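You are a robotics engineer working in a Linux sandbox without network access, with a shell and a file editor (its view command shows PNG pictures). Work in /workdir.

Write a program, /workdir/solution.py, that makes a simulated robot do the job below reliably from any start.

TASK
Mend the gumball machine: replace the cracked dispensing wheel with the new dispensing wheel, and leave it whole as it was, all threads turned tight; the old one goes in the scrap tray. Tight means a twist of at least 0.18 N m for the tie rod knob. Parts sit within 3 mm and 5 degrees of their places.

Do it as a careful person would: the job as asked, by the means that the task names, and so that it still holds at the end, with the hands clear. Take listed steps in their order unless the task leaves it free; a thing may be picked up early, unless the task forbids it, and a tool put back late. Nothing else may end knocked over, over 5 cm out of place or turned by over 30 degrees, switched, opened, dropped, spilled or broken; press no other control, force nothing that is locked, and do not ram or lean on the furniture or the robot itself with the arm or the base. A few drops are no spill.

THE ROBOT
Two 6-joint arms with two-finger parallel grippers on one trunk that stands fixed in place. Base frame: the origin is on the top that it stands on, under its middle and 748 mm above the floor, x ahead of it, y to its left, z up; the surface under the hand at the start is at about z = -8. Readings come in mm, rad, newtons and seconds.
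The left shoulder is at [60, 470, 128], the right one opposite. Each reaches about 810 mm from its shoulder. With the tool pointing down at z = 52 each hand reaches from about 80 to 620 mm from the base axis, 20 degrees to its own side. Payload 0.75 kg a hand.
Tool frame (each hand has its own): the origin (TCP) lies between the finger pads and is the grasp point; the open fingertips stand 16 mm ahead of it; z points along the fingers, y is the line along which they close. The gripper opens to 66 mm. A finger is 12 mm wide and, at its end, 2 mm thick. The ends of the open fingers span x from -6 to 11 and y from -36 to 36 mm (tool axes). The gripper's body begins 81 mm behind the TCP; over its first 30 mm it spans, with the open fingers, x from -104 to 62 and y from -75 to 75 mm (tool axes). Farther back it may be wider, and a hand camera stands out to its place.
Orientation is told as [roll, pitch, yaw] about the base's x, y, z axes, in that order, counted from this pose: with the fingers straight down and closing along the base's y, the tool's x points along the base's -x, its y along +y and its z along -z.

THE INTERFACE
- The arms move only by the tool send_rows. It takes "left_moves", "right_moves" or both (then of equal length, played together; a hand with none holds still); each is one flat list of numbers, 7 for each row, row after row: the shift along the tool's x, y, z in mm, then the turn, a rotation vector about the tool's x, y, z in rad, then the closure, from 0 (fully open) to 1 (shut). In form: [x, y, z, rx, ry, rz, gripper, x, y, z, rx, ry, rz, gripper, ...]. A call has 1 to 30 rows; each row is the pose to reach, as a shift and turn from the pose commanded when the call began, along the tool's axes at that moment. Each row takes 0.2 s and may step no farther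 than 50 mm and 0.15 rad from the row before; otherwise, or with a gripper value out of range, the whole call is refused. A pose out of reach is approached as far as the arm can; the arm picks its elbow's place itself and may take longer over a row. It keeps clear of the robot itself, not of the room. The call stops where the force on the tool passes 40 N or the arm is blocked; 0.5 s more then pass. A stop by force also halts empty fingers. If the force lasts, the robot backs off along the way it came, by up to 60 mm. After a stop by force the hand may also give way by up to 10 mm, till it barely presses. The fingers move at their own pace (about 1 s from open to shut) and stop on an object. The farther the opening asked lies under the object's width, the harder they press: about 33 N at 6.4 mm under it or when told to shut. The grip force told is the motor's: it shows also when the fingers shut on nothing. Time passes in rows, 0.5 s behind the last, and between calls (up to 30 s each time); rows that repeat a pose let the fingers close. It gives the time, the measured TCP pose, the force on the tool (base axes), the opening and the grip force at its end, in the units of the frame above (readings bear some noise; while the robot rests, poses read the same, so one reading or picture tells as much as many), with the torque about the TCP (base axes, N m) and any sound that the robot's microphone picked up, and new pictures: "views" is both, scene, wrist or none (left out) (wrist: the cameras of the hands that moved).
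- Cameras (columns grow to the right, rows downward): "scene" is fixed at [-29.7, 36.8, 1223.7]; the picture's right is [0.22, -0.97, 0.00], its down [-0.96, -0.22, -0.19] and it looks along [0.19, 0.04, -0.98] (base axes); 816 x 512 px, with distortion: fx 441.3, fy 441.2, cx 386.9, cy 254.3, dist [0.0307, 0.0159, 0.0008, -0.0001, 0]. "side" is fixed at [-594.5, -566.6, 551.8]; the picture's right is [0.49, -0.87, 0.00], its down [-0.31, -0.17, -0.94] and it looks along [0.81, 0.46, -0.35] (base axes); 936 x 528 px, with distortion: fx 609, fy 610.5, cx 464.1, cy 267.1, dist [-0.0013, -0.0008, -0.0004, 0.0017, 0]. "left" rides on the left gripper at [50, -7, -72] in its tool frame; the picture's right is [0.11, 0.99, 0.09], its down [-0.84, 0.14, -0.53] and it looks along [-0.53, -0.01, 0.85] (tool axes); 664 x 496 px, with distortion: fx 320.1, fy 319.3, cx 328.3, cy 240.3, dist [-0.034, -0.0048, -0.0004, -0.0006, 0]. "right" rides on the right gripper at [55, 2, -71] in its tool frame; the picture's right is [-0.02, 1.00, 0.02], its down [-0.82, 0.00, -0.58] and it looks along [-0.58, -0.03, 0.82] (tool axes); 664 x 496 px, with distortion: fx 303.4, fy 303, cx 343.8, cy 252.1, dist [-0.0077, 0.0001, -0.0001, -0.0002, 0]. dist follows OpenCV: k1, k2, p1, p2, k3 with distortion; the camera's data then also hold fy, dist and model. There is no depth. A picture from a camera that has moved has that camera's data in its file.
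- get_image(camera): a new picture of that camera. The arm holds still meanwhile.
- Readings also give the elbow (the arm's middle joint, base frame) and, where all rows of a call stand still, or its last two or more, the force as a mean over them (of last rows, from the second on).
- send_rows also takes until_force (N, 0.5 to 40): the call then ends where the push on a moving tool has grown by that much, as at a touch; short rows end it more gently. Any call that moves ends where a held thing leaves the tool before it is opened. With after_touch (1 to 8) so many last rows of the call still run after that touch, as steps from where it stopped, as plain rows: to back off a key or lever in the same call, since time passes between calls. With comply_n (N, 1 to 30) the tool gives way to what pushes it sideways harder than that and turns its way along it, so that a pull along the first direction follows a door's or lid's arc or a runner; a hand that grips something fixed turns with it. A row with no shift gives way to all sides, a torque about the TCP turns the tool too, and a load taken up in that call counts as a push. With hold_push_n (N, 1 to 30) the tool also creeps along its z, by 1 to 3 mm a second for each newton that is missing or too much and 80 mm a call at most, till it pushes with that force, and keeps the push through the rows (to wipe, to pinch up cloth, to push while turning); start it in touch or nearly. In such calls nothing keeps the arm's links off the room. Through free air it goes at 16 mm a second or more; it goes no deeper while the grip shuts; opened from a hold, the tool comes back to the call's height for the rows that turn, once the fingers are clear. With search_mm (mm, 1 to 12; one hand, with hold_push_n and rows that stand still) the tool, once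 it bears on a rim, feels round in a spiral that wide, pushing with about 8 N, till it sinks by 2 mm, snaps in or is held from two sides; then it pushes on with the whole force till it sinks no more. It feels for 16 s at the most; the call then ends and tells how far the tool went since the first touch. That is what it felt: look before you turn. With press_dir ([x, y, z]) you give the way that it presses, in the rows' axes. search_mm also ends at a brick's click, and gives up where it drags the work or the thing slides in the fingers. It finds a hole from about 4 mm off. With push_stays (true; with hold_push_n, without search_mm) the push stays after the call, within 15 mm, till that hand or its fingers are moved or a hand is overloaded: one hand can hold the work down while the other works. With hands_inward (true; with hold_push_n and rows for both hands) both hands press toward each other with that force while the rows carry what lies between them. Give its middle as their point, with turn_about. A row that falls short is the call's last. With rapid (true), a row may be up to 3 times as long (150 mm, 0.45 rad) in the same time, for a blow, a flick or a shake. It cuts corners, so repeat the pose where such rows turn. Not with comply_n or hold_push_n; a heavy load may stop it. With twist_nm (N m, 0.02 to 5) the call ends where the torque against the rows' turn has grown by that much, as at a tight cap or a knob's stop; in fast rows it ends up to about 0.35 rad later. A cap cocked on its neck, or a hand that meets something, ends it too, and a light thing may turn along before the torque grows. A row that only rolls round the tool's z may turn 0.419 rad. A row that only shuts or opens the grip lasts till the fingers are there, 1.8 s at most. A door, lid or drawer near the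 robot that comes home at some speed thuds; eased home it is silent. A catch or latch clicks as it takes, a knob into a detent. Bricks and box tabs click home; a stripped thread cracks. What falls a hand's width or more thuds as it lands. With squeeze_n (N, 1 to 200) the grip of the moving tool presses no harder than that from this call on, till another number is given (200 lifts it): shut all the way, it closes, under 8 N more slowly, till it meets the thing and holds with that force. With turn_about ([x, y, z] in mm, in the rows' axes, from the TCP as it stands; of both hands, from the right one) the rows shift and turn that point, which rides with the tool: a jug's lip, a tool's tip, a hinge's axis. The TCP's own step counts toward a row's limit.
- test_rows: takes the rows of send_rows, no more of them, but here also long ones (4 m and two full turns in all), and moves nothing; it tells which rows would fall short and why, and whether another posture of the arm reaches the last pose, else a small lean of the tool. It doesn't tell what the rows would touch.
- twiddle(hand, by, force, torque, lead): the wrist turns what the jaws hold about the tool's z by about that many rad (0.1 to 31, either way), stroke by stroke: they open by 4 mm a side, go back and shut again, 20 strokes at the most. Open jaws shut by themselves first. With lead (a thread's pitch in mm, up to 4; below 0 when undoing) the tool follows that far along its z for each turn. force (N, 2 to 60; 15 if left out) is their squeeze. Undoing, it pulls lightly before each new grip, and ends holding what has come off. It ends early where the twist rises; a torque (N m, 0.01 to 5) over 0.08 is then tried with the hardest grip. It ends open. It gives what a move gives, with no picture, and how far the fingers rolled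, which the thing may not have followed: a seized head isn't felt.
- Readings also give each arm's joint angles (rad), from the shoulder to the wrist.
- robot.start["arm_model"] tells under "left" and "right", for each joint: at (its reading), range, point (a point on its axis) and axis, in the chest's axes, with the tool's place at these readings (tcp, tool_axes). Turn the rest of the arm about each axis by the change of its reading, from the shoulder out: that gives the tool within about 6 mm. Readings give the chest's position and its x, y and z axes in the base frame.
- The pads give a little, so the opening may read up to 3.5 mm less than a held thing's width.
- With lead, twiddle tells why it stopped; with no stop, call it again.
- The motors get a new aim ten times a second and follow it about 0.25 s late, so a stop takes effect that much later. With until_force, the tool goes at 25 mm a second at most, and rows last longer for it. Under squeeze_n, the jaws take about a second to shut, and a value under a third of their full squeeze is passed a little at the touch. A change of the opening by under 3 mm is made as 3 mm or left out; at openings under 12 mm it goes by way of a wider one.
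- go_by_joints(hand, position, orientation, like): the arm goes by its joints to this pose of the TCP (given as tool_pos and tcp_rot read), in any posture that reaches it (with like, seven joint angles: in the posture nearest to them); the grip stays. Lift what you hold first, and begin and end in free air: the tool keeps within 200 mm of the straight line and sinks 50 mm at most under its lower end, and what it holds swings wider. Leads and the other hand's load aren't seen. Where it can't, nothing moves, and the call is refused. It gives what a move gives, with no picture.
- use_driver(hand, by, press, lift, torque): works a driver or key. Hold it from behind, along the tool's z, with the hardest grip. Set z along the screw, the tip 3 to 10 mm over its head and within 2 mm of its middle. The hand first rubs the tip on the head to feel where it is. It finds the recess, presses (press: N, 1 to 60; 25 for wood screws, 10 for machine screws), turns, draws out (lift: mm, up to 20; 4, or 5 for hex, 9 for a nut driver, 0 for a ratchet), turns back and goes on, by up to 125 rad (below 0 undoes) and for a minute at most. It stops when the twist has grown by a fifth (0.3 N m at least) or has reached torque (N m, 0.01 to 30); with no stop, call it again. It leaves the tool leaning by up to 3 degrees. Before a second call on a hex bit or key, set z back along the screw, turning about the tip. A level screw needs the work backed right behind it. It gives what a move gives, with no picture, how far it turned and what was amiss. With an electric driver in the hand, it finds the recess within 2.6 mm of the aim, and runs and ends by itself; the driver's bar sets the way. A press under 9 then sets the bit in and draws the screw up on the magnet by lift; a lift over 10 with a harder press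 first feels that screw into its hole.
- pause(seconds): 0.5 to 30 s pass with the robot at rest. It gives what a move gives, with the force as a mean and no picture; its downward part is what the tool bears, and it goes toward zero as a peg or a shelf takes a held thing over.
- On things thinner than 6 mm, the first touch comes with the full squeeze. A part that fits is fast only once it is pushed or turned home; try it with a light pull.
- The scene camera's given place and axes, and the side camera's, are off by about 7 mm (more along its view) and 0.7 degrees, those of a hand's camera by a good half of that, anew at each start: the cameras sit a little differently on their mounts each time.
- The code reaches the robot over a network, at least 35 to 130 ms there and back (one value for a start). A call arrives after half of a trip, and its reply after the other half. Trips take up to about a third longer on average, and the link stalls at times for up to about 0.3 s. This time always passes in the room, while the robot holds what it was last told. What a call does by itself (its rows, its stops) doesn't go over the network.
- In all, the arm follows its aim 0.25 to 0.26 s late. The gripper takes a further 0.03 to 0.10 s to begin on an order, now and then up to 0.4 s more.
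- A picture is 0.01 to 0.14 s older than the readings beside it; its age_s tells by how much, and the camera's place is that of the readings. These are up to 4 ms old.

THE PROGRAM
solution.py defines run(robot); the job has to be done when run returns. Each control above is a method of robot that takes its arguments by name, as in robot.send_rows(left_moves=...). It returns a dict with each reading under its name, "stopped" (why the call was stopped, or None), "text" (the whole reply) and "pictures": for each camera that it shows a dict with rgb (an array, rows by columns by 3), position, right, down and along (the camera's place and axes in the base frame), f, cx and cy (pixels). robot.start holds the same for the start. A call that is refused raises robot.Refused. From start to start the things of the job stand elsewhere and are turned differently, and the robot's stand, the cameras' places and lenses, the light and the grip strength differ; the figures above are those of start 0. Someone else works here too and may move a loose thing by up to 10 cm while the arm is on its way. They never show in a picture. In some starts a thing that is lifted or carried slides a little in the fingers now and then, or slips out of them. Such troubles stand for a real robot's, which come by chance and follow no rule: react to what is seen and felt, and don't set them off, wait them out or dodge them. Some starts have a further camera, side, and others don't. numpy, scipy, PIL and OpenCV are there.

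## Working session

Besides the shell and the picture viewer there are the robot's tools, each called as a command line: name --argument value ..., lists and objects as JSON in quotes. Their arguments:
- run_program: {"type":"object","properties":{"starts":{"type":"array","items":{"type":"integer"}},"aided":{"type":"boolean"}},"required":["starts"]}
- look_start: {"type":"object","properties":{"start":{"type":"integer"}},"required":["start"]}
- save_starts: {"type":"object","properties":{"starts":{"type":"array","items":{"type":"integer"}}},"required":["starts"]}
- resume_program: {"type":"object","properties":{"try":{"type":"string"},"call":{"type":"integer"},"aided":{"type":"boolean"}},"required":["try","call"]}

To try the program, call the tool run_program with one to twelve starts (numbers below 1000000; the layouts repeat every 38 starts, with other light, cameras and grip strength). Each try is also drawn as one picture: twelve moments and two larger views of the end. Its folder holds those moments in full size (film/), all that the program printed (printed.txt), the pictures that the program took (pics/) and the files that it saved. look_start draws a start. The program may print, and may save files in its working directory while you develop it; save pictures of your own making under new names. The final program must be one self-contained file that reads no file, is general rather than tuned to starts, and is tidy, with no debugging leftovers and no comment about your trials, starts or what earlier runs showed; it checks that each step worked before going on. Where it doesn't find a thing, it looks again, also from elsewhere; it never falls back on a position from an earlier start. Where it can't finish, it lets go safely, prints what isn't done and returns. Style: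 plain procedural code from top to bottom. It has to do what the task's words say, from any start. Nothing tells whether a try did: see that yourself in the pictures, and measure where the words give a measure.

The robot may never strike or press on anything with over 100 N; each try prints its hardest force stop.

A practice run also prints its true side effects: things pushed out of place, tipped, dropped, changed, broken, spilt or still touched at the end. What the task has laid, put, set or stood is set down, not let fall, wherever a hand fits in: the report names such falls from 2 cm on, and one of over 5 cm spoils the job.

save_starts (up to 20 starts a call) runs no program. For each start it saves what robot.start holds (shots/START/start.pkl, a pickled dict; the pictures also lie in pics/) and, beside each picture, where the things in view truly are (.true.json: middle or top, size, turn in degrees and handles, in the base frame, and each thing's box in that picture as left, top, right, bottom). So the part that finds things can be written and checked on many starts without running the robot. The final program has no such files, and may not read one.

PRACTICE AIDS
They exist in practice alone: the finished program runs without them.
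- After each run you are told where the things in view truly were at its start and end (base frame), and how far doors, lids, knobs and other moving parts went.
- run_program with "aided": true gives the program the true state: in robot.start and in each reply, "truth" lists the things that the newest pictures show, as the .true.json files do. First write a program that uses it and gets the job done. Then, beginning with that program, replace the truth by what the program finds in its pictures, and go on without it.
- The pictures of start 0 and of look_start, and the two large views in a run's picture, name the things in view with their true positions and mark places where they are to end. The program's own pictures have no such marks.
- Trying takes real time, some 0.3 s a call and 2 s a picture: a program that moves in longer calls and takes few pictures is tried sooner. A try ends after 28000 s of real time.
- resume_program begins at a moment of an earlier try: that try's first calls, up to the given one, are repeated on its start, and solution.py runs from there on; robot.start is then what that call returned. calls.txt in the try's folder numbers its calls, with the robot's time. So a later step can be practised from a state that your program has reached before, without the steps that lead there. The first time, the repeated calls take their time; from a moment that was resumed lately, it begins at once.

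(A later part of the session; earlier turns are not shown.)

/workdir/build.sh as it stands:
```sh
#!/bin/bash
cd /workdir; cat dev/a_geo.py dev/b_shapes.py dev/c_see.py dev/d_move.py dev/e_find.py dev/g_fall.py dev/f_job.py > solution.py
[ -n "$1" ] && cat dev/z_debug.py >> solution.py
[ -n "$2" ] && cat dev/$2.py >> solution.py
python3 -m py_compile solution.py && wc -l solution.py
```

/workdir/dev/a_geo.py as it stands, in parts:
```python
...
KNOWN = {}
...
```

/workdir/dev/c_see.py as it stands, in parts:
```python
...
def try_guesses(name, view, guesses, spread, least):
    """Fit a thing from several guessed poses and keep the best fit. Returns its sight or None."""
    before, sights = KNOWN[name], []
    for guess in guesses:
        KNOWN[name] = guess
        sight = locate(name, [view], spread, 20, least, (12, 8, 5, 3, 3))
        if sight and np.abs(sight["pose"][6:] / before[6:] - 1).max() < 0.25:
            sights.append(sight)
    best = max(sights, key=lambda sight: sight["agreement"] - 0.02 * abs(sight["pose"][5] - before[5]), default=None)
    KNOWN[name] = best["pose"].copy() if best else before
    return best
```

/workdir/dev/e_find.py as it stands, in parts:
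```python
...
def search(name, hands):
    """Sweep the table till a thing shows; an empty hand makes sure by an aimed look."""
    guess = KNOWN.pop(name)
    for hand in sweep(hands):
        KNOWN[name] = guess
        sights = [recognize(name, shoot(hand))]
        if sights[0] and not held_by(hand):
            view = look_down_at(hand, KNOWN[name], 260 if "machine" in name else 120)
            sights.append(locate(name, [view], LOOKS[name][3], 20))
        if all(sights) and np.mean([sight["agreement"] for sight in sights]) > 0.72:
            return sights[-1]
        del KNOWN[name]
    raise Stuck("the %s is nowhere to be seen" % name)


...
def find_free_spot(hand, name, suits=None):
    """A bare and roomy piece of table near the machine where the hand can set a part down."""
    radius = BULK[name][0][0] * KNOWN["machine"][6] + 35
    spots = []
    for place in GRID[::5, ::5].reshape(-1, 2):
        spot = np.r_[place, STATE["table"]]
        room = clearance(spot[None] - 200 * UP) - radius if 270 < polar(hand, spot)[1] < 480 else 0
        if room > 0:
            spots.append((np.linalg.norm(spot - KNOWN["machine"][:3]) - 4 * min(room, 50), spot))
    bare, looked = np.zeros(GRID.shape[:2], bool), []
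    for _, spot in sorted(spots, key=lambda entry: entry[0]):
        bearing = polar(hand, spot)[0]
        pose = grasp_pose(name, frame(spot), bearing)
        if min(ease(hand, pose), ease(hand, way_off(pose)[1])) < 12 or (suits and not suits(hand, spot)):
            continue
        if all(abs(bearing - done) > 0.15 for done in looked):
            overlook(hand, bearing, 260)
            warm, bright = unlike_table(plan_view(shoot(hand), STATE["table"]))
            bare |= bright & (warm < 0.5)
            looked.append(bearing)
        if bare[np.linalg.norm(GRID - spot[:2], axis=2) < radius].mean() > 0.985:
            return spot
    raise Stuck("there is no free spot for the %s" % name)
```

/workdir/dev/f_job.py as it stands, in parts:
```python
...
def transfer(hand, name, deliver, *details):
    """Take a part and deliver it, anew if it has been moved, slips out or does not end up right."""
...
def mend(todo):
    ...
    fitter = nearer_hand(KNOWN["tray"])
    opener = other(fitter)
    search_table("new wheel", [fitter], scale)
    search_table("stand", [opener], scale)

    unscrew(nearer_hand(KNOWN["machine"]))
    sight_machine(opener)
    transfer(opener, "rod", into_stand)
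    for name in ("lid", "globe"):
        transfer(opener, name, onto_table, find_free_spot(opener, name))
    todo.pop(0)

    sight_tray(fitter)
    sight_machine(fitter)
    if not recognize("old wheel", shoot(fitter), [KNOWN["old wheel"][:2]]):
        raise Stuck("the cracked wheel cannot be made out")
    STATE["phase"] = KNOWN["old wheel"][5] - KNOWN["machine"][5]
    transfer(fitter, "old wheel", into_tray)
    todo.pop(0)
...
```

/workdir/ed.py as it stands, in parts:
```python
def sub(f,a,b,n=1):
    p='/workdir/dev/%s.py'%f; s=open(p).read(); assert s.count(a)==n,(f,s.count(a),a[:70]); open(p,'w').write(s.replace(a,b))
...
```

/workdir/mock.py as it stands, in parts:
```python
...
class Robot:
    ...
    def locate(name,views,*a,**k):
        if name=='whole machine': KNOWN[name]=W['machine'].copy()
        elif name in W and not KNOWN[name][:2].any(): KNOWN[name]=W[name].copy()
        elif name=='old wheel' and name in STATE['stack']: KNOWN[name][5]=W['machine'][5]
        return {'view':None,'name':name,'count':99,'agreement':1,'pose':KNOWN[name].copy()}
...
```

```bash
cd /workdir && cat dev/d_move.py dev/g_fall.py
```

```text
# ---------------------------------------------------------------- moving the arms

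# Points on the gripper's body, its two cameras and the wrist, then the fingertips, in the tool frame.
GRIPPER = np.array([[x, side * y, z] for side in np.linspace(-1, 1, 5) for x, y, z in (
    (-104, 25, -81), (-65, 25, -81), (-25, 75, -81), (0, 75, -81), (30, 75, -81), (0, 55, -45), (68, 20, -58),
    (40, 40, -130), (40, 40, -180), (30, 40, -230))] + [[10, 35, 16], [10, -35, 16]], float)
# Upright cylinders (x, y, radius, top) round the robot's own mast and the arms' bases.
FIXTURES = [(0, 0, 56, 75), (0, 0, 40, 135), (-20, 0, 36, 230), (-55, 0, 36, 330), (-90, 0, 36, 430),
            (60, 470, 100, 170), (60, -470, 100, 170)]
# Upright cylinders (radius, top) round each thing at scale 1.
BULK = {"machine": [(90, 100), (62, 132)], "globe": [(64, 90), (48, 104), (32, 121)], "lid": [(36, 28)],
        "rod": [(24, 0)], "old wheel": [(42, 32)], "new wheel": [(42, 32)], "stand": [(38, 54)], "tray": [(85, 36)]}


def other(hand):
    return HANDS[1 - HANDS.index(hand)]


def held_by(hand):
    return [name for name, (holder, _) in STATE["held"].items() if holder == hand]


def shoulder(hand):
    return STATE["arm"][hand]["point"][1]


def polar(hand, place):
    """Bearing and level distance of a place from the shoulder."""
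    x, y = place[:2] - shoulder(hand)[:2]
    return np.arctan2(y, x), np.hypot(x, y)


def nearer_hand(place):
    return min(HANDS, key=lambda hand: polar(hand, place)[1])


def hand_axes(heading, lean, spin=0.0):
    """The tool pointing down, then leaning toward a heading; its camera looks that way from behind."""
    return turn(heading * UP) @ turn([0, -lean, 0]) @ DOWNWARD @ turn(spin * UP)


def rolled_over(pose):
    """Whether a leaning hand is rolled half round, with its camera on top."""
    return pose[2, 0] > 0.5


def spin_of(hand, pose):
    return -np.sign(shoulder(hand)[1]) * np.pi * rolled_over(pose)


def heading_of(pose):
    x, y = pose[:2, 2] if rolled_over(pose) else -pose[:2, 0]
    return np.arctan2(y, x)


def clearance(points, axis=None):
    """How far the points, or with axis 1 each, stay from the robot's fixtures and the known things not held."""
    posts = np.array(FIXTURES + [(*KNOWN[name][:2], radius * KNOWN[name][6], KNOWN[name][2] + top * KNOWN[name][6])
                                 for name in BULK if name in KNOWN and name not in STATE["held"]
                                 for radius, top in BULK[name]])
    aside = np.linalg.norm(points[:, None, :2] - posts[:, :2], axis=2) - posts[:, 2]
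    return np.maximum(aside, points[:, 2:] - posts[:, 3]).min(axis)


def ease(hand, pose):
    """Roughly by how many mm a pose keeps off the arm's limits and off obstacles, less a toll for twisting."""
    bearing = polar(hand, pose[:3, 3])[0]
    twist = wrap(heading_of(pose) - bearing)
    wrist = pose[:3, 3] - 200 * pose[:3, 2] - shoulder(hand)
    room = min(30, 595 - np.linalg.norm(wrist), (np.hypot(*wrist[:2]) - 30) / 2,
               clearance(apply(pose, GRIPPER[GRIPPER[:, 2] < 0])))
    if abs(twist) > 1.9 or room < -30:
        return -100.0
    joints, miss = inverse(hand, pose, [bearing, 0, 1.6, 0, 1.2, spin_of(hand, pose) - twist])
    limits = STATE["arm"][hand]["range"]
    angle = min((joints - limits[:, 0]).min(), (limits[:, 1] - joints).min(), joints[4] - 0.05, 1.8 - abs(joints[3]))
    return min(room, 120 * (angle - 0.05)) - 8 * abs(twist) - 10 * miss


def send(hand, rows, **options):
    """Send rows of shifts and turns with the present grip; notices when a held part is gone."""
    moves = [float(value) for row in rows for value in (*row, STATE["grip"][hand])]
    reply = note(STATE["robot"].send_rows(**{hand + "_moves": moves}, **options))
    for name, (holder, _) in list(STATE["held"].items()):
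        if reply[holder + "_finger_gap"] < STATE["width"] - 6:
            let_go_of(name)
            raise Slipped(name)
    return reply


def let_go_of(name):
    KNOWN[name][:6] = pack(pose_of(name))
    del STATE["held"][name]


def set_gap(hand, gap):
    STATE["grip"][hand] = max(0.0, 1 - gap / 66)
    return send(hand, np.zeros((1, 6)))[hand + "_finger_gap"]


def roll(hand, angle, advance=0.0, step=0.4, **options):
    count = int(abs(angle) / step) + 1
    return send(hand, np.outer(np.arange(1, count + 1) / count, [0, 0, advance, 0, 0, angle]), **options)


def plan(hand, poses, step):
    """The joint angles on straight lines from pose to pose, or None if the arm cannot follow them."""
    path, start, joints = [], tool(hand), STATE["joints"][hand] + KNOWN[hand][:6]
    least, most = STATE["arm"][hand]["range"].T
    least, most = np.minimum(least + 0.03, STATE["joints"][hand]), np.maximum(most - 0.03, STATE["joints"][hand])
    for pose in poses:
        shift, swing = pose[:3, 3] - start[:3, 3], turn_vector(pose[:3, :3] @ start[:3, :3].T)
        count = int(max(np.linalg.norm(shift) / step, np.linalg.norm(swing) / 0.1)) + 1
        for share in np.arange(1, count + 1) / count:
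            between = frame(start[:3, 3] + share * shift, turn(share * swing) @ start[:3, :3])
            joints, miss = inverse(hand, between, joints)
            path.append(joints - KNOWN[hand][:6])
            if miss > 5 or (path[-1] < least).any() or (path[-1] > most).any():
                return None
        start = pose
    return path


def as_row(change):
    return [*change[:3, 3], *turn_vector(change[:3, :3])]


def move(hand, *poses, step=36.0):
    """Go from pose to pose and tell whether nothing stopped it. Each joint is led by its friction's dead band."""
    path = plan(hand, poses, step)
    if not path:
        raise Stuck("a place is out of the %s arm's reach" % hand)
    dead_band = np.array([4.5, np.clip(polar(hand, poses[-1][:3, 3])[1] / 55, 3, 9), 8.5, 2.3, 2.5, 5]) / 1000
    for first in range(0, len(path), 30):
        at, lead, rows = STATE["joints"][hand], STATE["lead"][hand], []
        undo = np.linalg.inv(forward(hand, at + lead))
        for joints in path[first:first + 30]:
            moving = np.abs(joints - at) > 0.0012
            lead, at = np.where(moving, np.sign(joints - at) * dead_band, lead), np.where(moving, joints, at)
            rows.append(as_row(undo @ forward(hand, at + lead)))
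        STATE["lead"][hand] = np.zeros(6)
        if send(hand, rows)["stopped"]:
            return False
        STATE["lead"][hand] = at + lead - STATE["joints"][hand]
        if np.linalg.norm((read_pose(hand) - forward(hand, at))[:3, 3]) > 20:
            relax(hand)
            return False
        STATE["lead"][hand] = np.clip(STATE["lead"][hand], -dead_band, dead_band)
    return True


def relax(hand, rise=0.0):
    """Take back the joints' lead and a downward push, so that the arm strains no way."""
    at, lead = STATE["joints"][hand], STATE["lead"][hand]
    if rise or lead.any():
        STATE["lead"][hand] = np.zeros(6)
        row = np.array(as_row(np.linalg.inv(forward(hand, at + lead)) @ shifted(forward(hand, at), rise * UP)))
        count = int(np.linalg.norm(row * np.repeat([1, 300], 3)) / 36) + 1
        send(hand, np.outer(np.arange(1, count + 1) / count, row))


def settle(hand, pose, within=0.8, step=8.0, point=np.zeros(3)):
    """Repeat a move till a point that rides with the tool has truly arrived; if the hand bears, stay above."""
    owed, stops = 0.0, 0
    for tries in range(6):
        miss = apply(tool(hand), point) - apply(pose, point)
        if stops > 1 or (np.hypot(*miss[:2]) < within and abs(miss[2]) < 2.2):
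            return
        owed = owed + miss[2] if tries and miss[2] > 0 else 0.0
        if owed > 4 and STATE["reading"][hand + "_ft_force"][2] > 8:
            relax(hand, owed)
            pose, owed = shifted(pose, (miss[2] + 1.5) * UP), 0.0
        stops += not move(hand, pose, step=step)


def arc(hand, start, goal, height, inward, ramp):
    """Poses on a swing round the shoulder: up to a height over a ramp's length, and drawn inward halfway."""
    (bearing, radius), (last_bearing, last_radius) = polar(hand, start[:3, 3]), polar(hand, goal[:3, 3])
    swing = last_bearing - bearing + wrap(heading_of(goal) - last_bearing) - wrap(heading_of(start) - bearing)
    spin = spin_of(hand, goal) - spin_of(hand, start)
    nod = turn_vector((turn(swing * UP) @ start[:3, :3]).T @ goal[:3, :3] @ turn(-spin * UP))
    length = np.linalg.norm(goal[:2, 3] - start[:2, 3]) + 30 * (abs(swing) + abs(spin))
    poses = []
    for share in np.linspace(0, 1, int(length / 30) + 2):
        out = radius + share * (last_radius - radius) - inward * np.sin(share * np.pi)
        place = shoulder(hand) + out * level(bearing + share * (last_bearing - bearing))
        place[2] = start[2, 3] + share * (goal[2, 3] - start[2, 3])
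        place[2] += max(height - place[2], 0) * (min(min(share, 1 - share) * length / ramp, 1) if ramp else 1)
        axes = turn(share * swing * UP) @ start[:3, :3] @ turn(share * nod) @ turn(share * spin * UP)
        poses.append(frame(place, axes))
    return poses


def travel(hand, goal):
    """Go up as far as needed, across, and down to a pose, with the hand and its load clear of everything."""
    start = tool(hand)
    points = np.concatenate([GRIPPER] + [apply(np.linalg.inv(start) @ scaled_pose(name), SHAPES[name][0][0][::4])
                                         for name in held_by(hand)])
    low, high = sorted([start[2, 3], goal[2, 3]])
    routes = []
    for height in [*np.arange(low, high, 40), high, *np.arange(high + 20, max(high + 50, 300), 20)]:
        for inward, ramp in ((0, 0), (60, 0), (0, 100)):
            poses = arc(hand, start, goal, height, inward, ramp)
            room = clearance(np.concatenate([apply(pose, points) for pose in poses]))
            stretch = max(np.linalg.norm(apply(pose, -200 * UP) - shoulder(hand)) for pose in poses)
            routes.append((min(room, 25, 2 * (600 - stretch)) - 0.03 * (height + inward + ramp), room, poses))
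    for _, room, poses in sorted(routes, key=lambda route: -route[0]):
        if room > 0 and plan(hand, poses + [goal], 36):
            if move(hand, *poses, goal):
                return
            break
    raise Stuck("the %s arm finds no free way" % hand)


def overlook(hand, bearing, radius=175.0):
    """Look over the table from high above, tilting back for the nearest part; an empty hand opens to see more."""
    place = shoulder(hand) * [1, 1, 0] + max(radius, 175) * level(bearing) + 330 * UP
    pose = frame(place, hand_axes(bearing, 0.12 - max(175 - radius, 0) / 330))
    if np.linalg.norm(apply(tool(hand), 200 * UP) - apply(pose, 200 * UP)) > 15:
        STATE["grip"][hand] = float(bool(held_by(hand)))
        travel(hand, pose)


def rest(hand):
    overlook(hand, polar(hand, KNOWN.get("machine", tool(hand)[:3, 3]))[0])


def lower(hand, goal, mouths, push=9):
    """Step down to a pose, slowly at the heights where a part may catch, till something bears it.

    Returns how far above the pose that was. Inside an opening the hand lets itself be guided sideways."""
    small = 1.2 + polar(hand, goal[:3, 3])[1] / 150
    height, free, owed = tool(hand)[2, 3] - goal[2, 3], [2.0], 0.0
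    while height > -15 and owed < 6 * small:
        room = min(height - mouth - 5 for mouth in (*mouths, 0) if height > mouth - 8 or mouth == 0)
        step = small if owed > small else np.clip(room, small, 30)
        went = move(hand, shifted(goal, (height - step) * UP), step=4.0)
        off, force = (tool(hand) - goal)[:3, 3], STATE["reading"][hand + "_ft_force"][2]
        short, height = step - (height - off[2]), off[2]
        stalled, load = short > step / 2, force - min(free[-3:])
        owed = owed * stalled + max(short, 0)
        if not went or load > push + 3 or (stalled and load > (4 if height < 2.5 else push)):
            break
        if not stalled:
            free.append(max(force, 0))
        if height < max(mouths, default=0) - 5:
            goal = shifted(goal, off * [0.4, 0.4, 0])
    relax(hand, min(owed, 30) * went)
    return height


# ---------------------------------------------------------------- a globe that has fallen

# A posture of the globe is the place of its middle, the tilt of its axis and the heading of its neck.
MIDDLE = 60.5
BANDS = np.array([ring(50.3, 12, sides=28), ring(31.5, 104.5, sides=28)]) - MIDDLE * UP
# The middle's height and the tilt with which the globe rests on its foot, on its side either way, and on its neck.
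RESTS = [(60.5, 0), (61, 1.3), (55.8, 2.06), (60.5, 3.14)]


def red_lines(view):
    """From 0 to 1, how much redder than its surroundings each pixel is."""
    red, green, blue = cv2.split(cv2.GaussianBlur(view["rgb"], (0, 0), 0.8))
    tone = np.clip(128 + 300 * (2 * red - green - blue) / (2 * red + green + blue + 100), 0, 255)
    return np.clip((tone - cv2.medianBlur(tone.astype(np.uint8), 25) - 2.5) / 6, 0, 1)


def band_match(view, lines, postures):
    """Per posture, the share of the globe's bands that lies on lines with nothing beside them."""
    axes = Rotation.from_euler("yz", postures[:, 3:]).as_matrix()
    points = postures[:, None, :3] + KNOWN["machine"][6] * BANDS.reshape(-1, 3) @ axes.transpose(0, 2, 1)
    points = apply(np.linalg.inv(camera_pose(view)), points).reshape(-1, *BANDS.shape[1:]).astype(np.float32)
    pixels = project(view, points)
    across = (np.roll(pixels, 1, 1) - np.roll(pixels, -1, 1))[..., ::-1] * [1, -1]
    length = np.linalg.norm(across, axis=2) + 1e-6
    across *= (11 * view["lens"][0, 0] / points[..., 2] / length)[..., None]
    on, *beside = (sample(lines, pixels + side * across, border=cv2.BORDER_CONSTANT) for side in (0, 1, -1))
    shares = np.average(on - np.maximum(*beside), 1, length).clip(0).reshape(-1, 2)
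    return 0.35 * shares.max(1) + 0.65 * shares.min(1)


def fit_bands(view, postures):
    """The best match of the globe's bands with thin red lines near the given postures, and its posture."""
    sharp = red_lines(view)
    ways = np.array(list(itertools.product((0, -1, 1), repeat=5))) * [1, 1, 0.3, 0.005, 0.025]
    for step in (4, 4, 3, 2, 1.5, 1, 0.5):
        lines = np.minimum(cv2.GaussianBlur(sharp, (0, 0), 0.7 + 0.4 * step) * 1.2, 1)
        scores = [band_match(view, lines, postures[i:i + 2000]) for i in range(0, len(postures), 2000)]
        best = postures[np.argsort(-np.concatenate(scores))[:int(15 * step)], None]
        batches = best + step * ways * np.where([0, 0, 0, 1, 1], np.sin(best[..., 3:4]), 1)
        postures = np.array([batch[band_match(view, lines, batch).argmax()] for batch in batches])
    return band_match(view, lines, postures)[0], postures[0]


def spot_globe(view):
    """Try the globe in every resting posture at all free places that look pale and cool, as glass does."""
    plan = cv2.blur(plan_view(view, STATE["table"] + MIDDLE), (9, 9))[::2, ::2]
    glassy = (warmth(plan)[..., 0] < 0.25) & unlike_table(plan)[1]
    places = np.insert(GRID[::2, ::2][glassy], 2, STATE["table"], axis=1)
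    near = np.linalg.norm(places - shoulder(view["hand"]), axis=1) < 670
    places = np.pad(places[near & (clearance(places, 1) > 25)], ((0, 0), (0, 2)))
    postures = [places + [0, 0, height * KNOWN["machine"][6], tilt, yaw]
                for height, tilt in RESTS for yaw in (ANY_YAW if 0 < tilt < 3 else [0])]
    return fit_bands(view, np.concatenate(postures)) if len(places) else (0.0, None)


def find_globe(hand):
    """Sweep the table for the globe and return its posture. A poorer match will do as more of the table is seen."""
    best = 0.0, None
    for count, looker in enumerate(sweep([hand])):
        first = spot_globe(shoot(looker))
        if first[0] > 0.35:
            best = max(best, first, spot_globe(look_down_at(looker, first[1], 80)), key=lambda found: found[0])
        if best[0] > 0.51 - 0.005 * count:
            return best[1]
    raise Stuck("the globe is nowhere to be seen")


def globe_pose(posture):
    axes = Rotation.from_euler("yz", posture[3:]).as_matrix()
    return frame(posture[:3] - MIDDLE * KNOWN["machine"][6] * axes[:, 2], axes)


def globe_holds():
    """Ways to hold a fallen globe, each as the tool's pose in its frame, the width and the rest that it leads to.

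    By the first, across its neck, it can be stood on its foot. By a steeper one, or by the wall of its foot,
    it can only be laid down where the first is easier."""
    scale = KNOWN["machine"][6]
    for height, lean, resting in ((112, 1.3, RESTS[0]), (114, 1.6, RESTS[2])):
        axes = hand_axes(0, lean, np.pi)
        yield frame(height * scale * UP - axes @ [4, 0, 7], axes), 62 * scale, resting
    for side, slant, spin in itertools.product((1, -1), (0.75, 0.5, 0.2), (0, np.pi)):
        axes = hand_axes(0, np.pi - slant, spin)
        yield frame([0, side * 48.5 * scale, 8] - axes @ [4, 0, 10], axes), 3, RESTS[2]


def way_in(pose):
    """A far pose above and a near pose behind a hold on the fallen globe, and the hold itself."""
    near = pose @ frame(-40 * UP)
    return shifted(near, max(STATE["table"] + 160 - near[2, 3], 15) * UP), near, pose


def hold_ease(hand, pose):
    """The ease of a hold and of the way to it, less a toll for reaching far ahead, where a wall may stand."""
    ahead = apply(pose, GRIPPER)[:, 0].max()
    return min(ease(hand, near) for near in way_in(pose)[::2]) - max(ahead - 480, 0) / 5


def resting_poses(spot, height, tilt):
    return [globe_pose(np.r_[spot + height * KNOWN["machine"][6] * UP, tilt, yaw]) for yaw in ANY_YAW]


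def is_roomy(hand, spot):
    """Whether the hand could take the lying globe by its neck at a spot, and stand it up there."""
    first = next(globe_holds())[0]
    return all(any(hold_ease(hand, pose @ first) > 15 for pose in resting_poses(spot, *resting))
               for resting in RESTS[::2])


def choose_hold(hand, posture, spot):
    """The best hold on the fallen globe: its pose, width, the globe's heading to go by, and where it is let go."""
    choices, first = [], next(globe_holds())[0]
    for hold, width, (height, tilt) in globe_holds():
        here, yaw = max((hold_ease(hand, globe_pose(np.r_[posture[:4], yaw]) @ hold), yaw)
                        for yaw in (ANY_YAW if posture[3] > 3 else posture[4:]))
        if here > -20 and (width < 10 or posture[3] < 2.4):
            goals = resting_poses(spot, height, tilt)
            there = [min(hold_ease(hand, goal @ hold), hold_ease(hand, goal @ first)) for goal in goals]
            merit = min(here, max(there))
            merit += (merit > -8) * (width + 100 * (tilt == 0))
            choices.append((merit, hold, width, yaw, goals[np.argmax(there)] @ hold))
    if not choices:
        raise Stuck("the fallen globe is out of reach")
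    return max(choices, key=lambda choice: choice[0])[1:]


def shift_globe(hand, posture):
    """Pick the fallen globe up and set it down at a free spot, on its foot if the hold allows it."""
    spot = find_free_spot(hand, "globe", is_roomy)
    hold, width, posture[4], goal = choose_hold(hand, posture, spot)
    travel(hand, way_in(globe_pose(posture) @ hold)[0])
    for stage, gap in ((1, 66), (2, min(width + 22, 66))):
        score, posture = fit_bands(shoot(hand), posture[None])
        if score < 0.2:
            return
        set_gap(hand, gap)
        settle(hand, way_in(globe_pose(posture) @ hold)[stage], 1.5, 8.0)
    STATE["width"] = set_gap(hand, 0)
    if abs(STATE["width"] - width) < 4:
        KNOWN["globe"] = np.r_[pack(globe_pose(posture)), KNOWN["machine"][6:]]
        STATE["held"]["globe"] = hand, np.linalg.inv(tool(hand))
        overlook(hand, polar(hand, spot)[0], 260)
        travel(hand, shifted(goal, 40 * UP))
        lower(hand, shifted(goal, 12 * UP), [])
        let_go_of("globe")
    set_gap(hand, width + 22)
    move(hand, *way_in(tool(hand))[1::-1], step=10)


def stand_globe_up(hand):
    """Find the globe on the table, however it lies, and bring it onto its foot."""
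    known = KNOWN.pop("globe")
    for _ in range(6):
        posture = find_globe(hand)
        if posture[3] < 0.1:
            KNOWN["globe"] = np.r_[posture[:2], STATE["table"], 0, 0, known[5:]]
            return
        hand = nearer_hand(posture)
        rest(other(hand))
        with contextlib.suppress(Slipped):
            shift_globe(hand, posture)
        KNOWN.pop("globe", None)
    raise Stuck("the fallen globe cannot be stood up")
```

```bash
cd /workdir && grep -n "fell_into_place" runs/031_start84/log.txt | head; N=$(grep -n "fell_into_place" runs/031_start84/log.txt | head -1 | cut -d: -f1); sed -n "$((N-32)),$((N+25))p" runs/031_start84/log.txt | cut -c1-230
```

```text
495: 429.2 #309    fell_into_place(left globe)
498: 433.4 #311    fell_into_place -> False 
 403.3 #292        lower -> 0.59 
 404.8 #293        . r n1 P[190.8 -23.  102.8] h0.68 l0.05 F[0.1, 0.6, -0.3] T[-0.03, -0.02, 0.03] gap 48.0 gf 0 
 406.8 #294        . r n7 P[185.7 -26.7 140.6] h0.68 l0.04 F[0.6, 1.2, -3.2] T[0.04, -0.02, 0.06] gap 48.0 gf 0 
 406.8 #295      locate(new wheel v295  20) -> sight(0.93 n196) [189.4 -23.8 72.4 | 0.7 -0.2 -95.7 | 0.888 1.00 1.00] ERR [-4.7  0.  -0.1] yaw -96.0 tilt 0
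 406.8 #295    into_machine -> True 
 406.8 #295  sight_machine(left)
 406.8 #295    travel(right P[ 108.5 -301.7  330. ] h1.29 l0.12)
 410.6 #296      . r n14 P[ 106.9 -305.4  330.4] h1.28 l0.14 F[-1.4, 0.7, -3.2] T[0.03, -0.06, -0.06] gap 65.9 gf 0 
 410.6 #297    watch_machine(right) -> sight(0.90 n70) [189.5 -24.1 -10.8 | 0.0 0.0 -5.6 | 0.888 1.00 1.00]
 410.6 #297    travel(left P[177.8  17.5 169. ] h-1.31 l0.30)
 413.8 #298      . l n12 P[179.5  18.2 168.2] h-1.31 l0.29 F[-0.9, 4.8, -1.3] T[0.04, -0.01, -0.02] gap 65.9 gf 0 
 413.8 #299    locate(machine v299  20) -> sight(0.90 n233) [189.5 -22.3 -10.7 | 0.0 0.0 -5.5 | 0.888 1.00 1.00]
 413.8 #299  transfer(left globe )
 413.8 #299    take(left globe)
 413.8 #299      travel(left P[ 24.6 233.5 139.7] h-1.72 l0.45)
 418.0 #300        . l n12 P[ 27.5 231.8 136. ] h-1.73 l0.46 F[-0.6, 0.0, 2.4] T[0.06, -0.02, 0.02] gap 65.9 gf 0 
 418.0 #301      recognize(globe v301 ) -> sight(0.98 n122) [19.3 198.5 -8.5 | 0.0 0.0 -30.7 | 0.888 1.00 1.00] ERR [-6.7  0.5  1.3] yaw -122.0 tilt 0
 418.0 #301      settle(left P[ 21.9 216.  110.7] h-1.72 l0.45 2.00)
 419.7 #302        . l n4 P[ 22.8 219.6 105. ] h-1.72 l0.44 F[0.9, -0.7, 3.4] T[0.07, -0.02, -0.03] gap 65.9 gf 0 
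 420.6 #303        . l n1 P[ 21.5 219.5 104.8] h-1.71 l0.44 F[-0.9, -1.6, -1.2] T[0.08, 0.03, 0.02] gap 65.9 gf 0 
 421.4 #304        . l n1 P[ 22.2 216.3 109.4] h-1.71 l0.44 F[1.3, -0.5, -3.4] T[-0.05, 0.03, -0.05] gap 65.9 gf 0 
 421.4 #304      settle(left P[ 19.4 199.2 104.7] h-1.72 l0.45 1.10 5.00)
 422.9 #305        . l n4 P[ 20.  200.3 105.9] h-1.71 l0.45 F[0.4, 3.9, -0.9] T[0.09, 0.0, 0.01] gap 65.9 gf 0 
 423.9 #306        . l n1 P[ 18.8 198.5 105. ] h-1.72 l0.45 F[1.1, 3.1, -0.6] T[0.05, 0.03, 0.03] gap 65.9 gf 0 
 425.5 #307      . l n1 P[ 17.6 198.1 105.5] h-1.73 l0.46 F[0.0, 1.0, 0.4] T[0.09, -0.05, -0.02] gap 54.1 gf 32 
 425.5 #307    take -> True 
 425.5 #307    lift(left globe)
 426.8 #308      . l n3 P[ 17.6 198.2 118.4] h-1.73 l0.44 F[0.8, 0.2, -4.1] T[-0.08, 0.01, -0.03] gap 54.1 gf 32 
 426.8 #308    into_machine(left globe)
 426.8 #308      put(left globe  [-0.1]  4.00  )
 426.8 #308        travel(left P[188.1 -23.4 225.5] h-1.29 l0.46)
 429.2 #309          . l n15 P[ 31.  162.4 246.7] h-1.66 l0.45 F[0.6, -1.0, 1.0] T[0.1, 0.01, -0.02] gap 0.0 gf 26 !! ['heard: thud, thud', 'stopped in row 6 (left hand): the held thing left the tool; the commanded pose is now the
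 429.2 #309    fell_into_place(left globe)
 431.1 #310      . l n1 P[ 29.7 162.7 246.6] h-1.66 l0.45 F[-1.1, -0.8, 0.7] T[0.0, 0.0, 0.03] gap 65.9 gf 0 
 433.4 #311      . l n8 P[ 32.1 198.6 281.3] h-1.65 l0.45 F[-1.3, -3.4, 2.0] T[-0.05, -0.02, 0.05] gap 65.9 gf 0 
 433.4 #311    fell_into_place -> False 
 433.4 #311    find_again(left globe)
 433.4 #311      stand_globe_up(left)
 433.4 #311        find_globe(left)
 433.4 #311          travel(left P[106.5 301.6 330. ] h-1.30 l0.12)
 435.4 #312            . l n7 P[106.9 301.1 329.9] h-1.30 l0.12 F[-1.7, 0.1, -3.7] T[-0.08, 0.01, 0.01] gap 65.9 gf 0 
 435.4 #313          fit_bands v313 [ 79.   -26.    40.33   1.38   6.05] 0.31 [239.0, 10.0, -700.0] 118
 435.4 #313          travel(left P[ 28.5 298.  330. ] h-1.75 l0.11)
 439.7 #314            . l n10 P[ 29.8 299.8 331.6] h-1.74 l0.11 F[1.4, 1.7, -3.7] T[-0.04, 0.03, 0.04] gap 65.9 gf 0 
 439.7 #315          fit_bands v315 [524.    -3.5   47.83   1.28   4.21] 0.32 [239.0, 10.0, -700.0] 118
 439.7 #315          travel(left P[175.2 338.7 330. ] h-0.85 l0.11)
 444.9 #316            . l n14 P[173.8 338.  325.7] h-0.86 l0.12 F[-1.7, 2.3, -2.8] T[0.08, 0.0, -0.04] gap 65.9 gf 0 
 444.9 #317          fit_bands v317 [ 89.   157.5   45.43   1.34   5.85] 0.24 [239.0, 10.0, -700.0] 118
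 444.9 #317          travel(left P[  8.  184.8 330. ] h-1.75 l0.12)
 451.7 #318            . l n20 P[ 11.  183.1 328.9] h-1.75 l0.11 F[1.8, 3.4, -4.0] T[0.05, 0.02, -0.05] gap 65.9 gf 0 
 451.7 #319          fit_bands v319 [167.5  104.    35.42   2.03   1.48] 0.30 [239.0, 10.0, -700.0] 118
 451.7 #319          travel(left P[137.3 190.8 330. ] h-1.30 l0.12)
 454.9 #320            . l n7 P[136.2 191.3 328.2] h-1.30 l0.12 F[-0.8, 1.2, -0.6] T[-0.06, -0.05, 0.0] gap 65.9 gf 0 
 454.9 #321          fit_bands v321 [84.5  20.5  47.38  1.36  6.08] 0.31 [239.0, 10.0, -700.0] 118
 454.9 #321          travel(left P[251.1 252.3 330. ] h-0.85 l0.12)
 458.5 #322            . l n7 P[251.8 252.6 328.4] h-0.85 l0.12 F[-2.6, 3.3, -3.7] T[0.01, -0.02, 0.05] gap 65.9 gf 0 
 458.5 #323          fit_bands v323 [498.5  -35.    41.38   1.27   4.  ] 0.23 [239.0, 10.0, -700.0] 118
 458.5 #323          travel(left P[326.8 357.3 330. ] h-0.40 l0.12)
```

View /workdir/runs/031_start84/film.png

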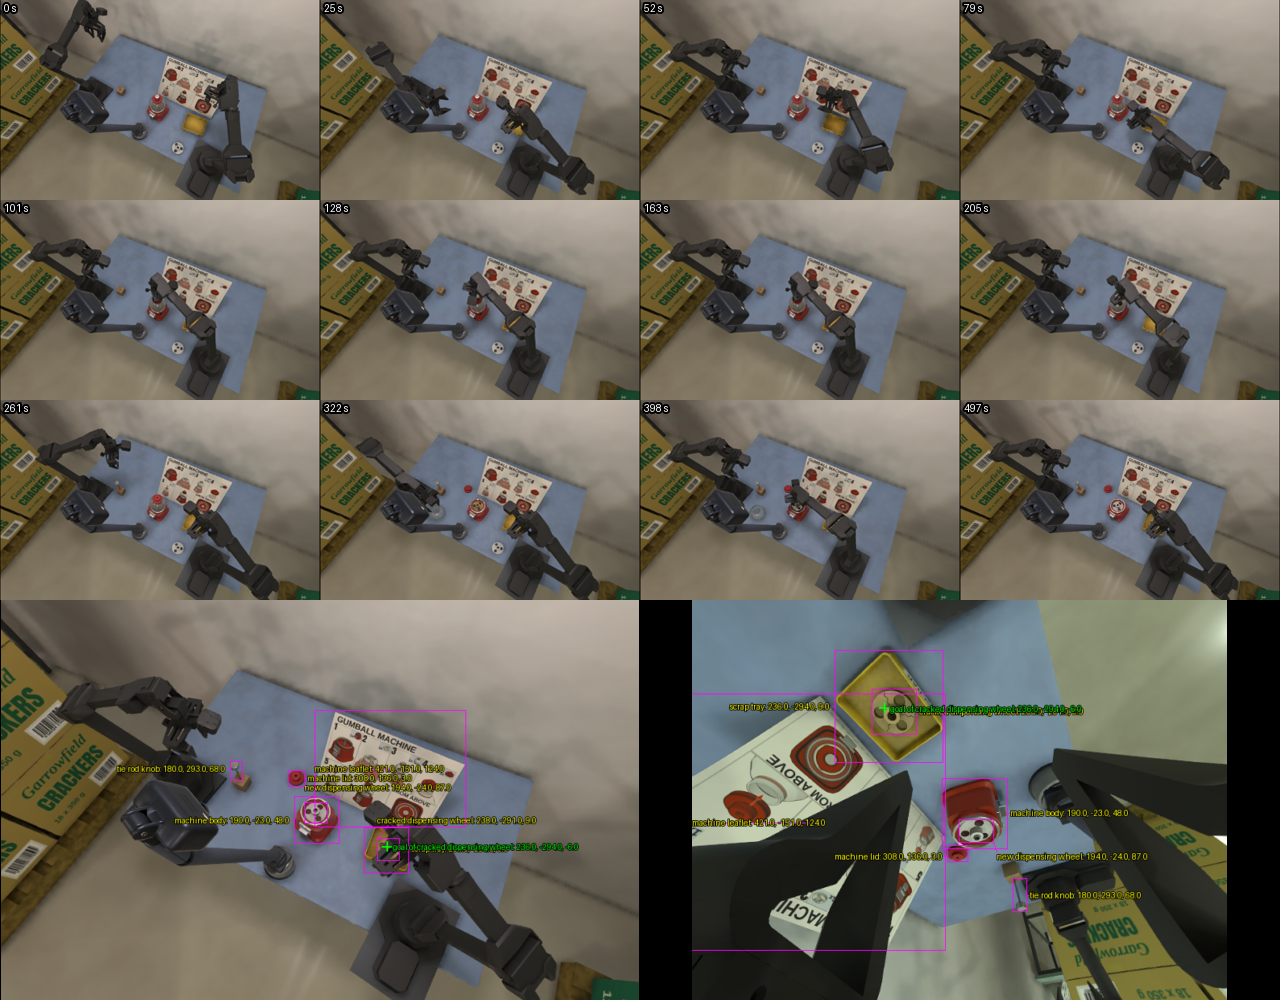

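```bash
cd /workdir && for d in runs/031_start* runs/030_start* runs/025_start*; do echo -n "$d: "; grep -h "find_free_spot ->" $d/log.txt | head -2 | sed 's/.*-> //' | tr '\n' ' '; grep -h "locate(stand" $d/log.txt | head -1 | sed 's/.*) \[/stand [/' | cut -c1-26 | tr '\n' ' '; grep -h "CAL machine" $d/log.txt | cut -c16-45; done; cat slips.py; python3 slips.py 2>&1 | tail -30
```

```text
runs/031_start101: [360.   140.    -7.08]  [380.   320.    -7.08]  stand [194.5 332.8 -7.1 |   machine [186.5 24.8 -7.1 | 0.
runs/031_start104: [360.   100.    -4.72]  [240.   200.    -4.72]  stand [168.5 344.6 -4.7 |   machine [185.8 -0.5 -4.7 | 0.
runs/031_start105: [120.   200.    -8.61]  [340.   140.    -8.61]  stand [204.3 344.0 -8.6 |   machine [162.3 7.7 -8.6 | 0.0
runs/031_start109: [280.  160.   -2.1]  [-20.  200.   -2.1]  stand [134.4 322.6 -2.1 |   machine [148.3 4.3 -2.1 | 0.0
runs/031_start78: [360.   100.    -0.33]  [100.   160.    -0.33]  stand [174.8 307.3 -0.3 |   machine [200.5 -21.0 -0.3 | 0
runs/031_start81: [280.   160.    -8.84]  [460.   220.    -8.84]  stand [129.9 297.6 -8.9 |   machine [166.8 -20.1 -8.8 | 0
runs/031_start84: [300.   140.   -11.13]  [ 20.   200.   -11.13]  stand [171.7 295.7 -11.1 |  machine [190.3 -21.5 -11.1 | 
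runs/031_start89: [ 80.   200.    -9.04]  [380.   140.    -9.04]  stand [202.3 332.8 -9.0 |   machine [184.1 33.1 -9.0 | 0.
runs/031_start92: [100.   180.    -2.82]  [380.   120.    -2.82]  stand [209.6 339.2 -2.8 |   machine [185.6 -6.4 -2.8 | 0.
runs/031_start93: [280.   120.    -5.73]  [100.   140.    -5.73]  stand [166.3 277.9 -5.7 |   machine [184.3 -61.0 -5.7 | 0
runs/031_start96: runs/031_start99: [380.   160.    -0.14]  [440.   320.    -0.14]    72.1 #53    locate(stand  machine [209.7 68.7 -0.1 | 0.
runs/030_start39: [ 60.   180.    -2.49]  [340.   200.    -2.49]  stand [218.2 379.6 -2.5 |   machine [188.4 36.4 -2.5 | 0.
runs/030_start41: [ 220.   -180.     -4.75]  [  60.   -180.     -4.75]  stand [158.5 -327.2 -4.8 |  machine [154.0 9.4 -4.7 | 0.0
runs/030_start46: [300.   140.   -11.33]  [ 20.   200.   -11.33]  stand [171.3 296.4 -11.3 |  machine [189.7 -21.2 -11.3 | 
runs/030_start48: [220.   140.    -9.65]  [ 20.   200.    -9.65]  stand [172.6 294.0 -9.6 |   machine [163.4 -45.2 -9.7 | 0
runs/030_start51: [360.  120.   -9.4]  [ 40.  200.   -9.4]  stand [203.2 332.6 -9.4 |   machine [184.3 32.4 -9.4 | 0.
runs/030_start52: [280.  220.   -6.3]  [ 40.  200.   -6.3]  stand [236.2 391.0 -6.3 |   machine [180.1 50.4 -6.3 | 0.
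runs/030_start56: [320.   160.    -0.65]  [ 80.   180.    -0.65]  stand [209.5 291.2 -0.6 |   machine [201.7 -14.3 -0.6 | 0
runs/030_start58: [320.   160.    -3.38]  [400.   320.    -3.38]  stand [214.5 326.6 -3.4 |   machine [174.8 17.9 -3.4 | 0.
runs/030_start61: [380.   160.    -1.86]  [ 60.   180.    -1.86]  stand [256.5 370.0 -1.8 |   machine [207.7 67.4 -1.9 | 0.
runs/030_start64: [260.   140.    -6.23]  [ 80.   160.    -6.23]  stand [170.6 287.2 -6.2 |   machine [164.2 -32.5 -6.2 | 0
runs/030_start69: [340.   180.    -4.18]  [400.   340.    -4.18]  stand [221.8 381.7 -4.1 |   machine [196.8 54.4 -4.2 | 0.
runs/030_start73: [240.   220.    -2.74]  [420.   200.    -2.74]  stand [199.5 371.2 -2.7 |   machine [188.0 30.8 -2.7 | 0.
runs/025_start16: [360.   100.    -2.01]  [240.   180.    -2.01]  stand [210.0 339.6 -2.0 |   machine [185.6 -6.1 -2.0 | 0.
runs/025_start17: [280.   120.    -5.98]  [100.   140.    -5.98]  stand [165.6 279.0 -6.0 |   machine [183.7 -60.5 -6.0 | 0
runs/025_start2: [300.   160.    -1.79]  [ 60.   180.    -1.79]  stand [174.5 307.9 -1.8 |   machine [200.1 -20.4 -1.8 | 0
runs/025_start20: stand [213.6 326.0 -4.1 |   machine [173.5 18.3 -4.1 | 0.
runs/025_start25: [360.   140.    -7.21]  [ 40.   200.    -7.21]  stand [194.2 333.5 -7.2 |   machine [186.5 25.2 -7.2 | 0.
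runs/025_start28: [360.   100.    -4.85]  [240.   200.    -4.85]  stand [169.3 345.2 -4.8 |   machine [187.9 -0.9 -4.9 | 0.
runs/025_start29: [260.   180.    -9.02]  [ 40.   200.    -9.02]  stand [203.6 344.3 -9.0 |   machine [162.1 7.4 -9.0 | 0.0
runs/025_start3: [ 320.   -100.     -4.17]  [  60.   -180.     -4.17]  stand [158.1 -326.6 -4.1 |  machine [153.9 9.6 -4.2 | 0.0
runs/025_start30: [280.   140.    -2.62]  [140.   140.    -2.62]  stand [187.8 295.4 -2.6 |   machine [192.1 -39.2 -2.6 | 0
runs/025_start33: [ 40.   180.    -2.42]  [320.   160.    -2.42]  stand [134.0 322.7 -2.5 |   machine [147.1 5.2 -2.4 | 0.0
runs/025_start5: [340.   100.    -7.58]  [340.   280.    -7.58]  stand [130.3 297.7 -7.6 |   machine [167.2 -19.4 -7.6 | 0
runs/025_start8: [260.   160.   -10.72]  [ 80.   160.   -10.72]  stand [171.4 294.9 -10.7 |  machine [188.5 -22.2 -10.7 | 
import glob,re,tr,numpy as np
n=0
for d in sorted(glob.glob('runs/0[12][0-9]_*'))+sorted(glob.glob('runs/0[3-9][0-9]_*')):
    try: L=open(d+'/log.txt').read().split('\n')
    except: continue
    n+=1
    for i,l in enumerate(L):
        m=re.search(r'recover\((\w+) ([a-z ]+)\)',l)
        if m:
            j=max(k for k in range(i) if re.search(r'(into_\w+|onto_table|lift)\(',L[k]))
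            nxt=[x for x in L[i:] if re.search(r'(recognize|locate)\(%s'%m[2],x)][0]
            print(d[5:],m[2],L[j].split()[2][:12],'z',re.search(r'P\[(.*?)\]',L[i-1])[1],'->',nxt.split('ERR')[-1])
print(n)
import itertools
for d in sorted(glob.glob('runs/02[0-9]_*')):
    try: R=list(tr.recs(d[5:]))
    except: continue
    last={}
    for r in R:
        for k,t in r['truth'].items():
            c=np.array(t.get('centre',t.get('top')))
            if k in last and k!='gum scrap' and abs(c[2]-last[k][2])<2 and np.linalg.norm(c-last[k])>20 and not r['STATE']['held'] and c[2]<70:
                K=r['KNOWN']; o={a:int(np.linalg.norm(K[a][:2]-c[:2])) for a in ('machine','stand','globe','lid','tray') if a in K and a not in k.replace('machine ','')}
                print(d[5:],k,last[k][:2],c[:2],int(np.linalg.norm(c-last[k])),{a:b for a,b in o.items() if b<170})
            last[k]=c
018_start14 globe lift(left z 178.1  50.1 232.4 ->  [-4.7 -0.9 -0.1] yaw -102.0 tilt 0
020_start20 lid into_machine z 337.5 107.8 267.6 ->  [-8.1  6.4 -0.4] yaw -67.0 tilt 0
020_start5 new wheel into_machine z   28.5 -305.5  162.7 ->  [ 0.2 -0.2  2.3] yaw -6.0 tilt 0
021_start31 globe onto_table(l z  41.9 198.7 119.1 ->  [-37.9 103.3   5.7] yaw -177.0 tilt 118
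023_start27 lid onto_table(l z 252.7 177.1 257.3 ->  [70.9 35.3  1.5] yaw -59.0 tilt 0
023_start32 lid into_machine z 359.4 157.4 157.1 ->  [ 0.4 -3.1 -0.4] yaw -66.0 tilt 0
023_start36 old wheel lift(right z 168.6 -30.5 157.8 ->  [ 0.2 -0.5  1.4] yaw -88.0 tilt 0
023_start36 globe into_machine z   0.6 203.4 260.7 ->  [2.  1.8 1.6] yaw -127.0 tilt 0
025_start28 globe into_machine z 240.2 197.9 261.9 ->  [98.4 83.4  3.4] yaw -42.0 tilt 118
025_start3 lid into_machine z  316.5 -101.4  230.2 ->  [ 4.  -3.3  0.6] yaw 74.0 tilt 0
025_start30 lid onto_table(l z 266.2  90.8 264.2 ->  [21.3 28.1  1.6] yaw 111.0 tilt 0
025_start33 globe onto_table(l z 309.5 144.3 284.6 ->  [-187.2   11.4    0.4] yaw -107.0 tilt 180
94
020_start6 machine lid [286. 257.] [352. 199.] 87 {}
021_start6 machine lid [279. 262.] [233. 303.] 61 {'stand': 117}
023_start15 machine lid [339. 123.] [395.  64.] 81 {}
023_start26 new dispensing wheel [  27. -274.] [  44. -232.] 45 {}
023_start26 new dispensing wheel [  44. -232.] [  65. -185.] 51 {}
023_start32 machine lid [361. 162.] [365. 142.] 20 {}
023_start8 new dispensing wheel [  40. -273.] [  78. -313.] 55 {'tray': 157}
024_start19 new dispensing wheel [  46. -164.] [  87. -126.] 55 {'machine': 148, 'tray': 164}
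024_start27 machine lid [285. 175.] [359. 213.] 83 {}
024_start9 machine lid [ 79. 160.] [ 29. 176.] 52 {}
025_start29 machine lid [259. 180.] [264. 251.] 71 {'stand': 111}
025_start8 machine lid [268. 156.] [215. 215.] 79 {'stand': 91}
026_start28 machine globe [142. 114.] [249. 194.] 133 {'lid': 146}
026_start28 machine globe [249. 194.] [473. 360.] 278 {}
026_start28 machine globe [473. 360.] [213. 224.] 293 {'stand': 128}
029_start31 machine globe [81. 94.] [ 31. 194.] 111 {}
029_start31 machine globe [ 31. 194.] [498. 285.] 475 {}
```

```bash
cd /workdir && cat ed.py && cat > p8.py <<'EOF'
from ed import *
sub('dev/c_see.py', '''        if sight and np.abs(sight["pose"][6:] / before[6:] - 1).max() < 0.25:
''', '''        if sight and abs(sight["pose"][5] - guess[5]) < 0.5 and np.abs(sight["pose"][6:] / guess[6:] - 1).max() < 0.25:
''')
sub('dev/c_see.py', '''        KNOWN[name] = guess
        sight = locate(name, [view], spread, 20, least, (12, 8, 5, 3, 3))''', '''        KNOWN[name] = guess.copy()
        sight = locate(name, [view], spread, 20, least, (12, 8, 5, 3, 3))''')
sub('dev/e_find.py', '''    """A bare and roomy piece of table near the machine where the hand can set a part down."""''',
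 '''    """A bare and roomy piece of table, near the machine and off the near edge, where the hand can set a part down."""''')
sub('dev/e_find.py', '''            spots.append((np.linalg.norm(spot - KNOWN["machine"][:3]) - 4 * min(room, 50), spot))
''', '''            brink = max(4 * radius - 180 - spot[0], 0)
            spots.append((np.linalg.norm(spot - KNOWN["machine"][:3]) - 4 * min(room, 50) + 2 * brink, spot))
''')
sub('dev/f_job.py', '''    for name in ("lid", "globe"):
        transfer(opener, name, onto_table, find_free_spot(opener, name))
''', '''    kept_free = find_free_spot(opener, "globe")
    lid_spot = find_free_spot(opener, "lid", lambda _, spot: np.linalg.norm(spot - kept_free) > 180)
    transfer(opener, "lid", onto_table, lid_spot)
    transfer(opener, "globe", onto_table, find_free_spot(opener, "globe"))
''')
EOF
python3 p8.py && ./build.sh debug && cat mock.py | head -120
```

```text
def sub(f,a,b,n=1):
    p='/workdir/dev/%s.py'%f; s=open(p).read(); assert s.count(a)==n,(f,s.count(a),a[:70]); open(p,'w').write(s.replace(a,b))
def fn(f,name,new):
    """replace a whole top-level function"""
    import re
    p='/workdir/dev/%s.py'%f; s=open(p).read()
    m=re.search(r'^def %s\(.*?(?=\n\n\n\S|\Z)'%name,s,re.S|re.M); assert m,name
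    end=m.end(); new=new.strip('\n')
    if not new: s=s[:m.start()]+s[end+3:]
    else: s=s[:m.start()]+new+('\n' if end==len(s) else '')+s[end:]
    open(p,'w').write(s)Traceback (most recent call last):
  File "/workdir/p8.py", line 2, in <module>
    sub('dev/c_see.py', '''        if sight and np.abs(sight["pose"][6:] / before[6:] - 1).max() < 0.25:
    ~~~^^^^^^^^^^^^^^^^^^^^^^^^^^^^^^^^^^^^^^^^^^^^^^^^^^^^^^^^^^^^^^^^^^^^^^^^^^^^^^^^^^^^^^^^^^^^^^^^^
    ''', '''        if sight and abs(sight["pose"][5] - guess[5]) < 0.5 and np.abs(sight["pose"][6:] / guess[6:] - 1).max() < 0.25:
    ^^^^^^^^^^^^^^^^^^^^^^^^^^^^^^^^^^^^^^^^^^^^^^^^^^^^^^^^^^^^^^^^^^^^^^^^^^^^^^^^^^^^^^^^^^^^^^^^^^^^^^^^^^^^^^^^^^^^^^^^^^^^^^^
    ''')
    ^^^^
  File "/workdir/ed.py", line 2, in sub
    p='/workdir/dev/%s.py'%f; s=open(p).read(); assert s.count(a)==n,(f,s.count(a),a[:70]); open(p,'w').write(s.replace(a,b))
                                ~~~~^^^
FileNotFoundError: [Errno 2] No such file or directory: '/workdir/dev/dev/c_see.py.py'
```

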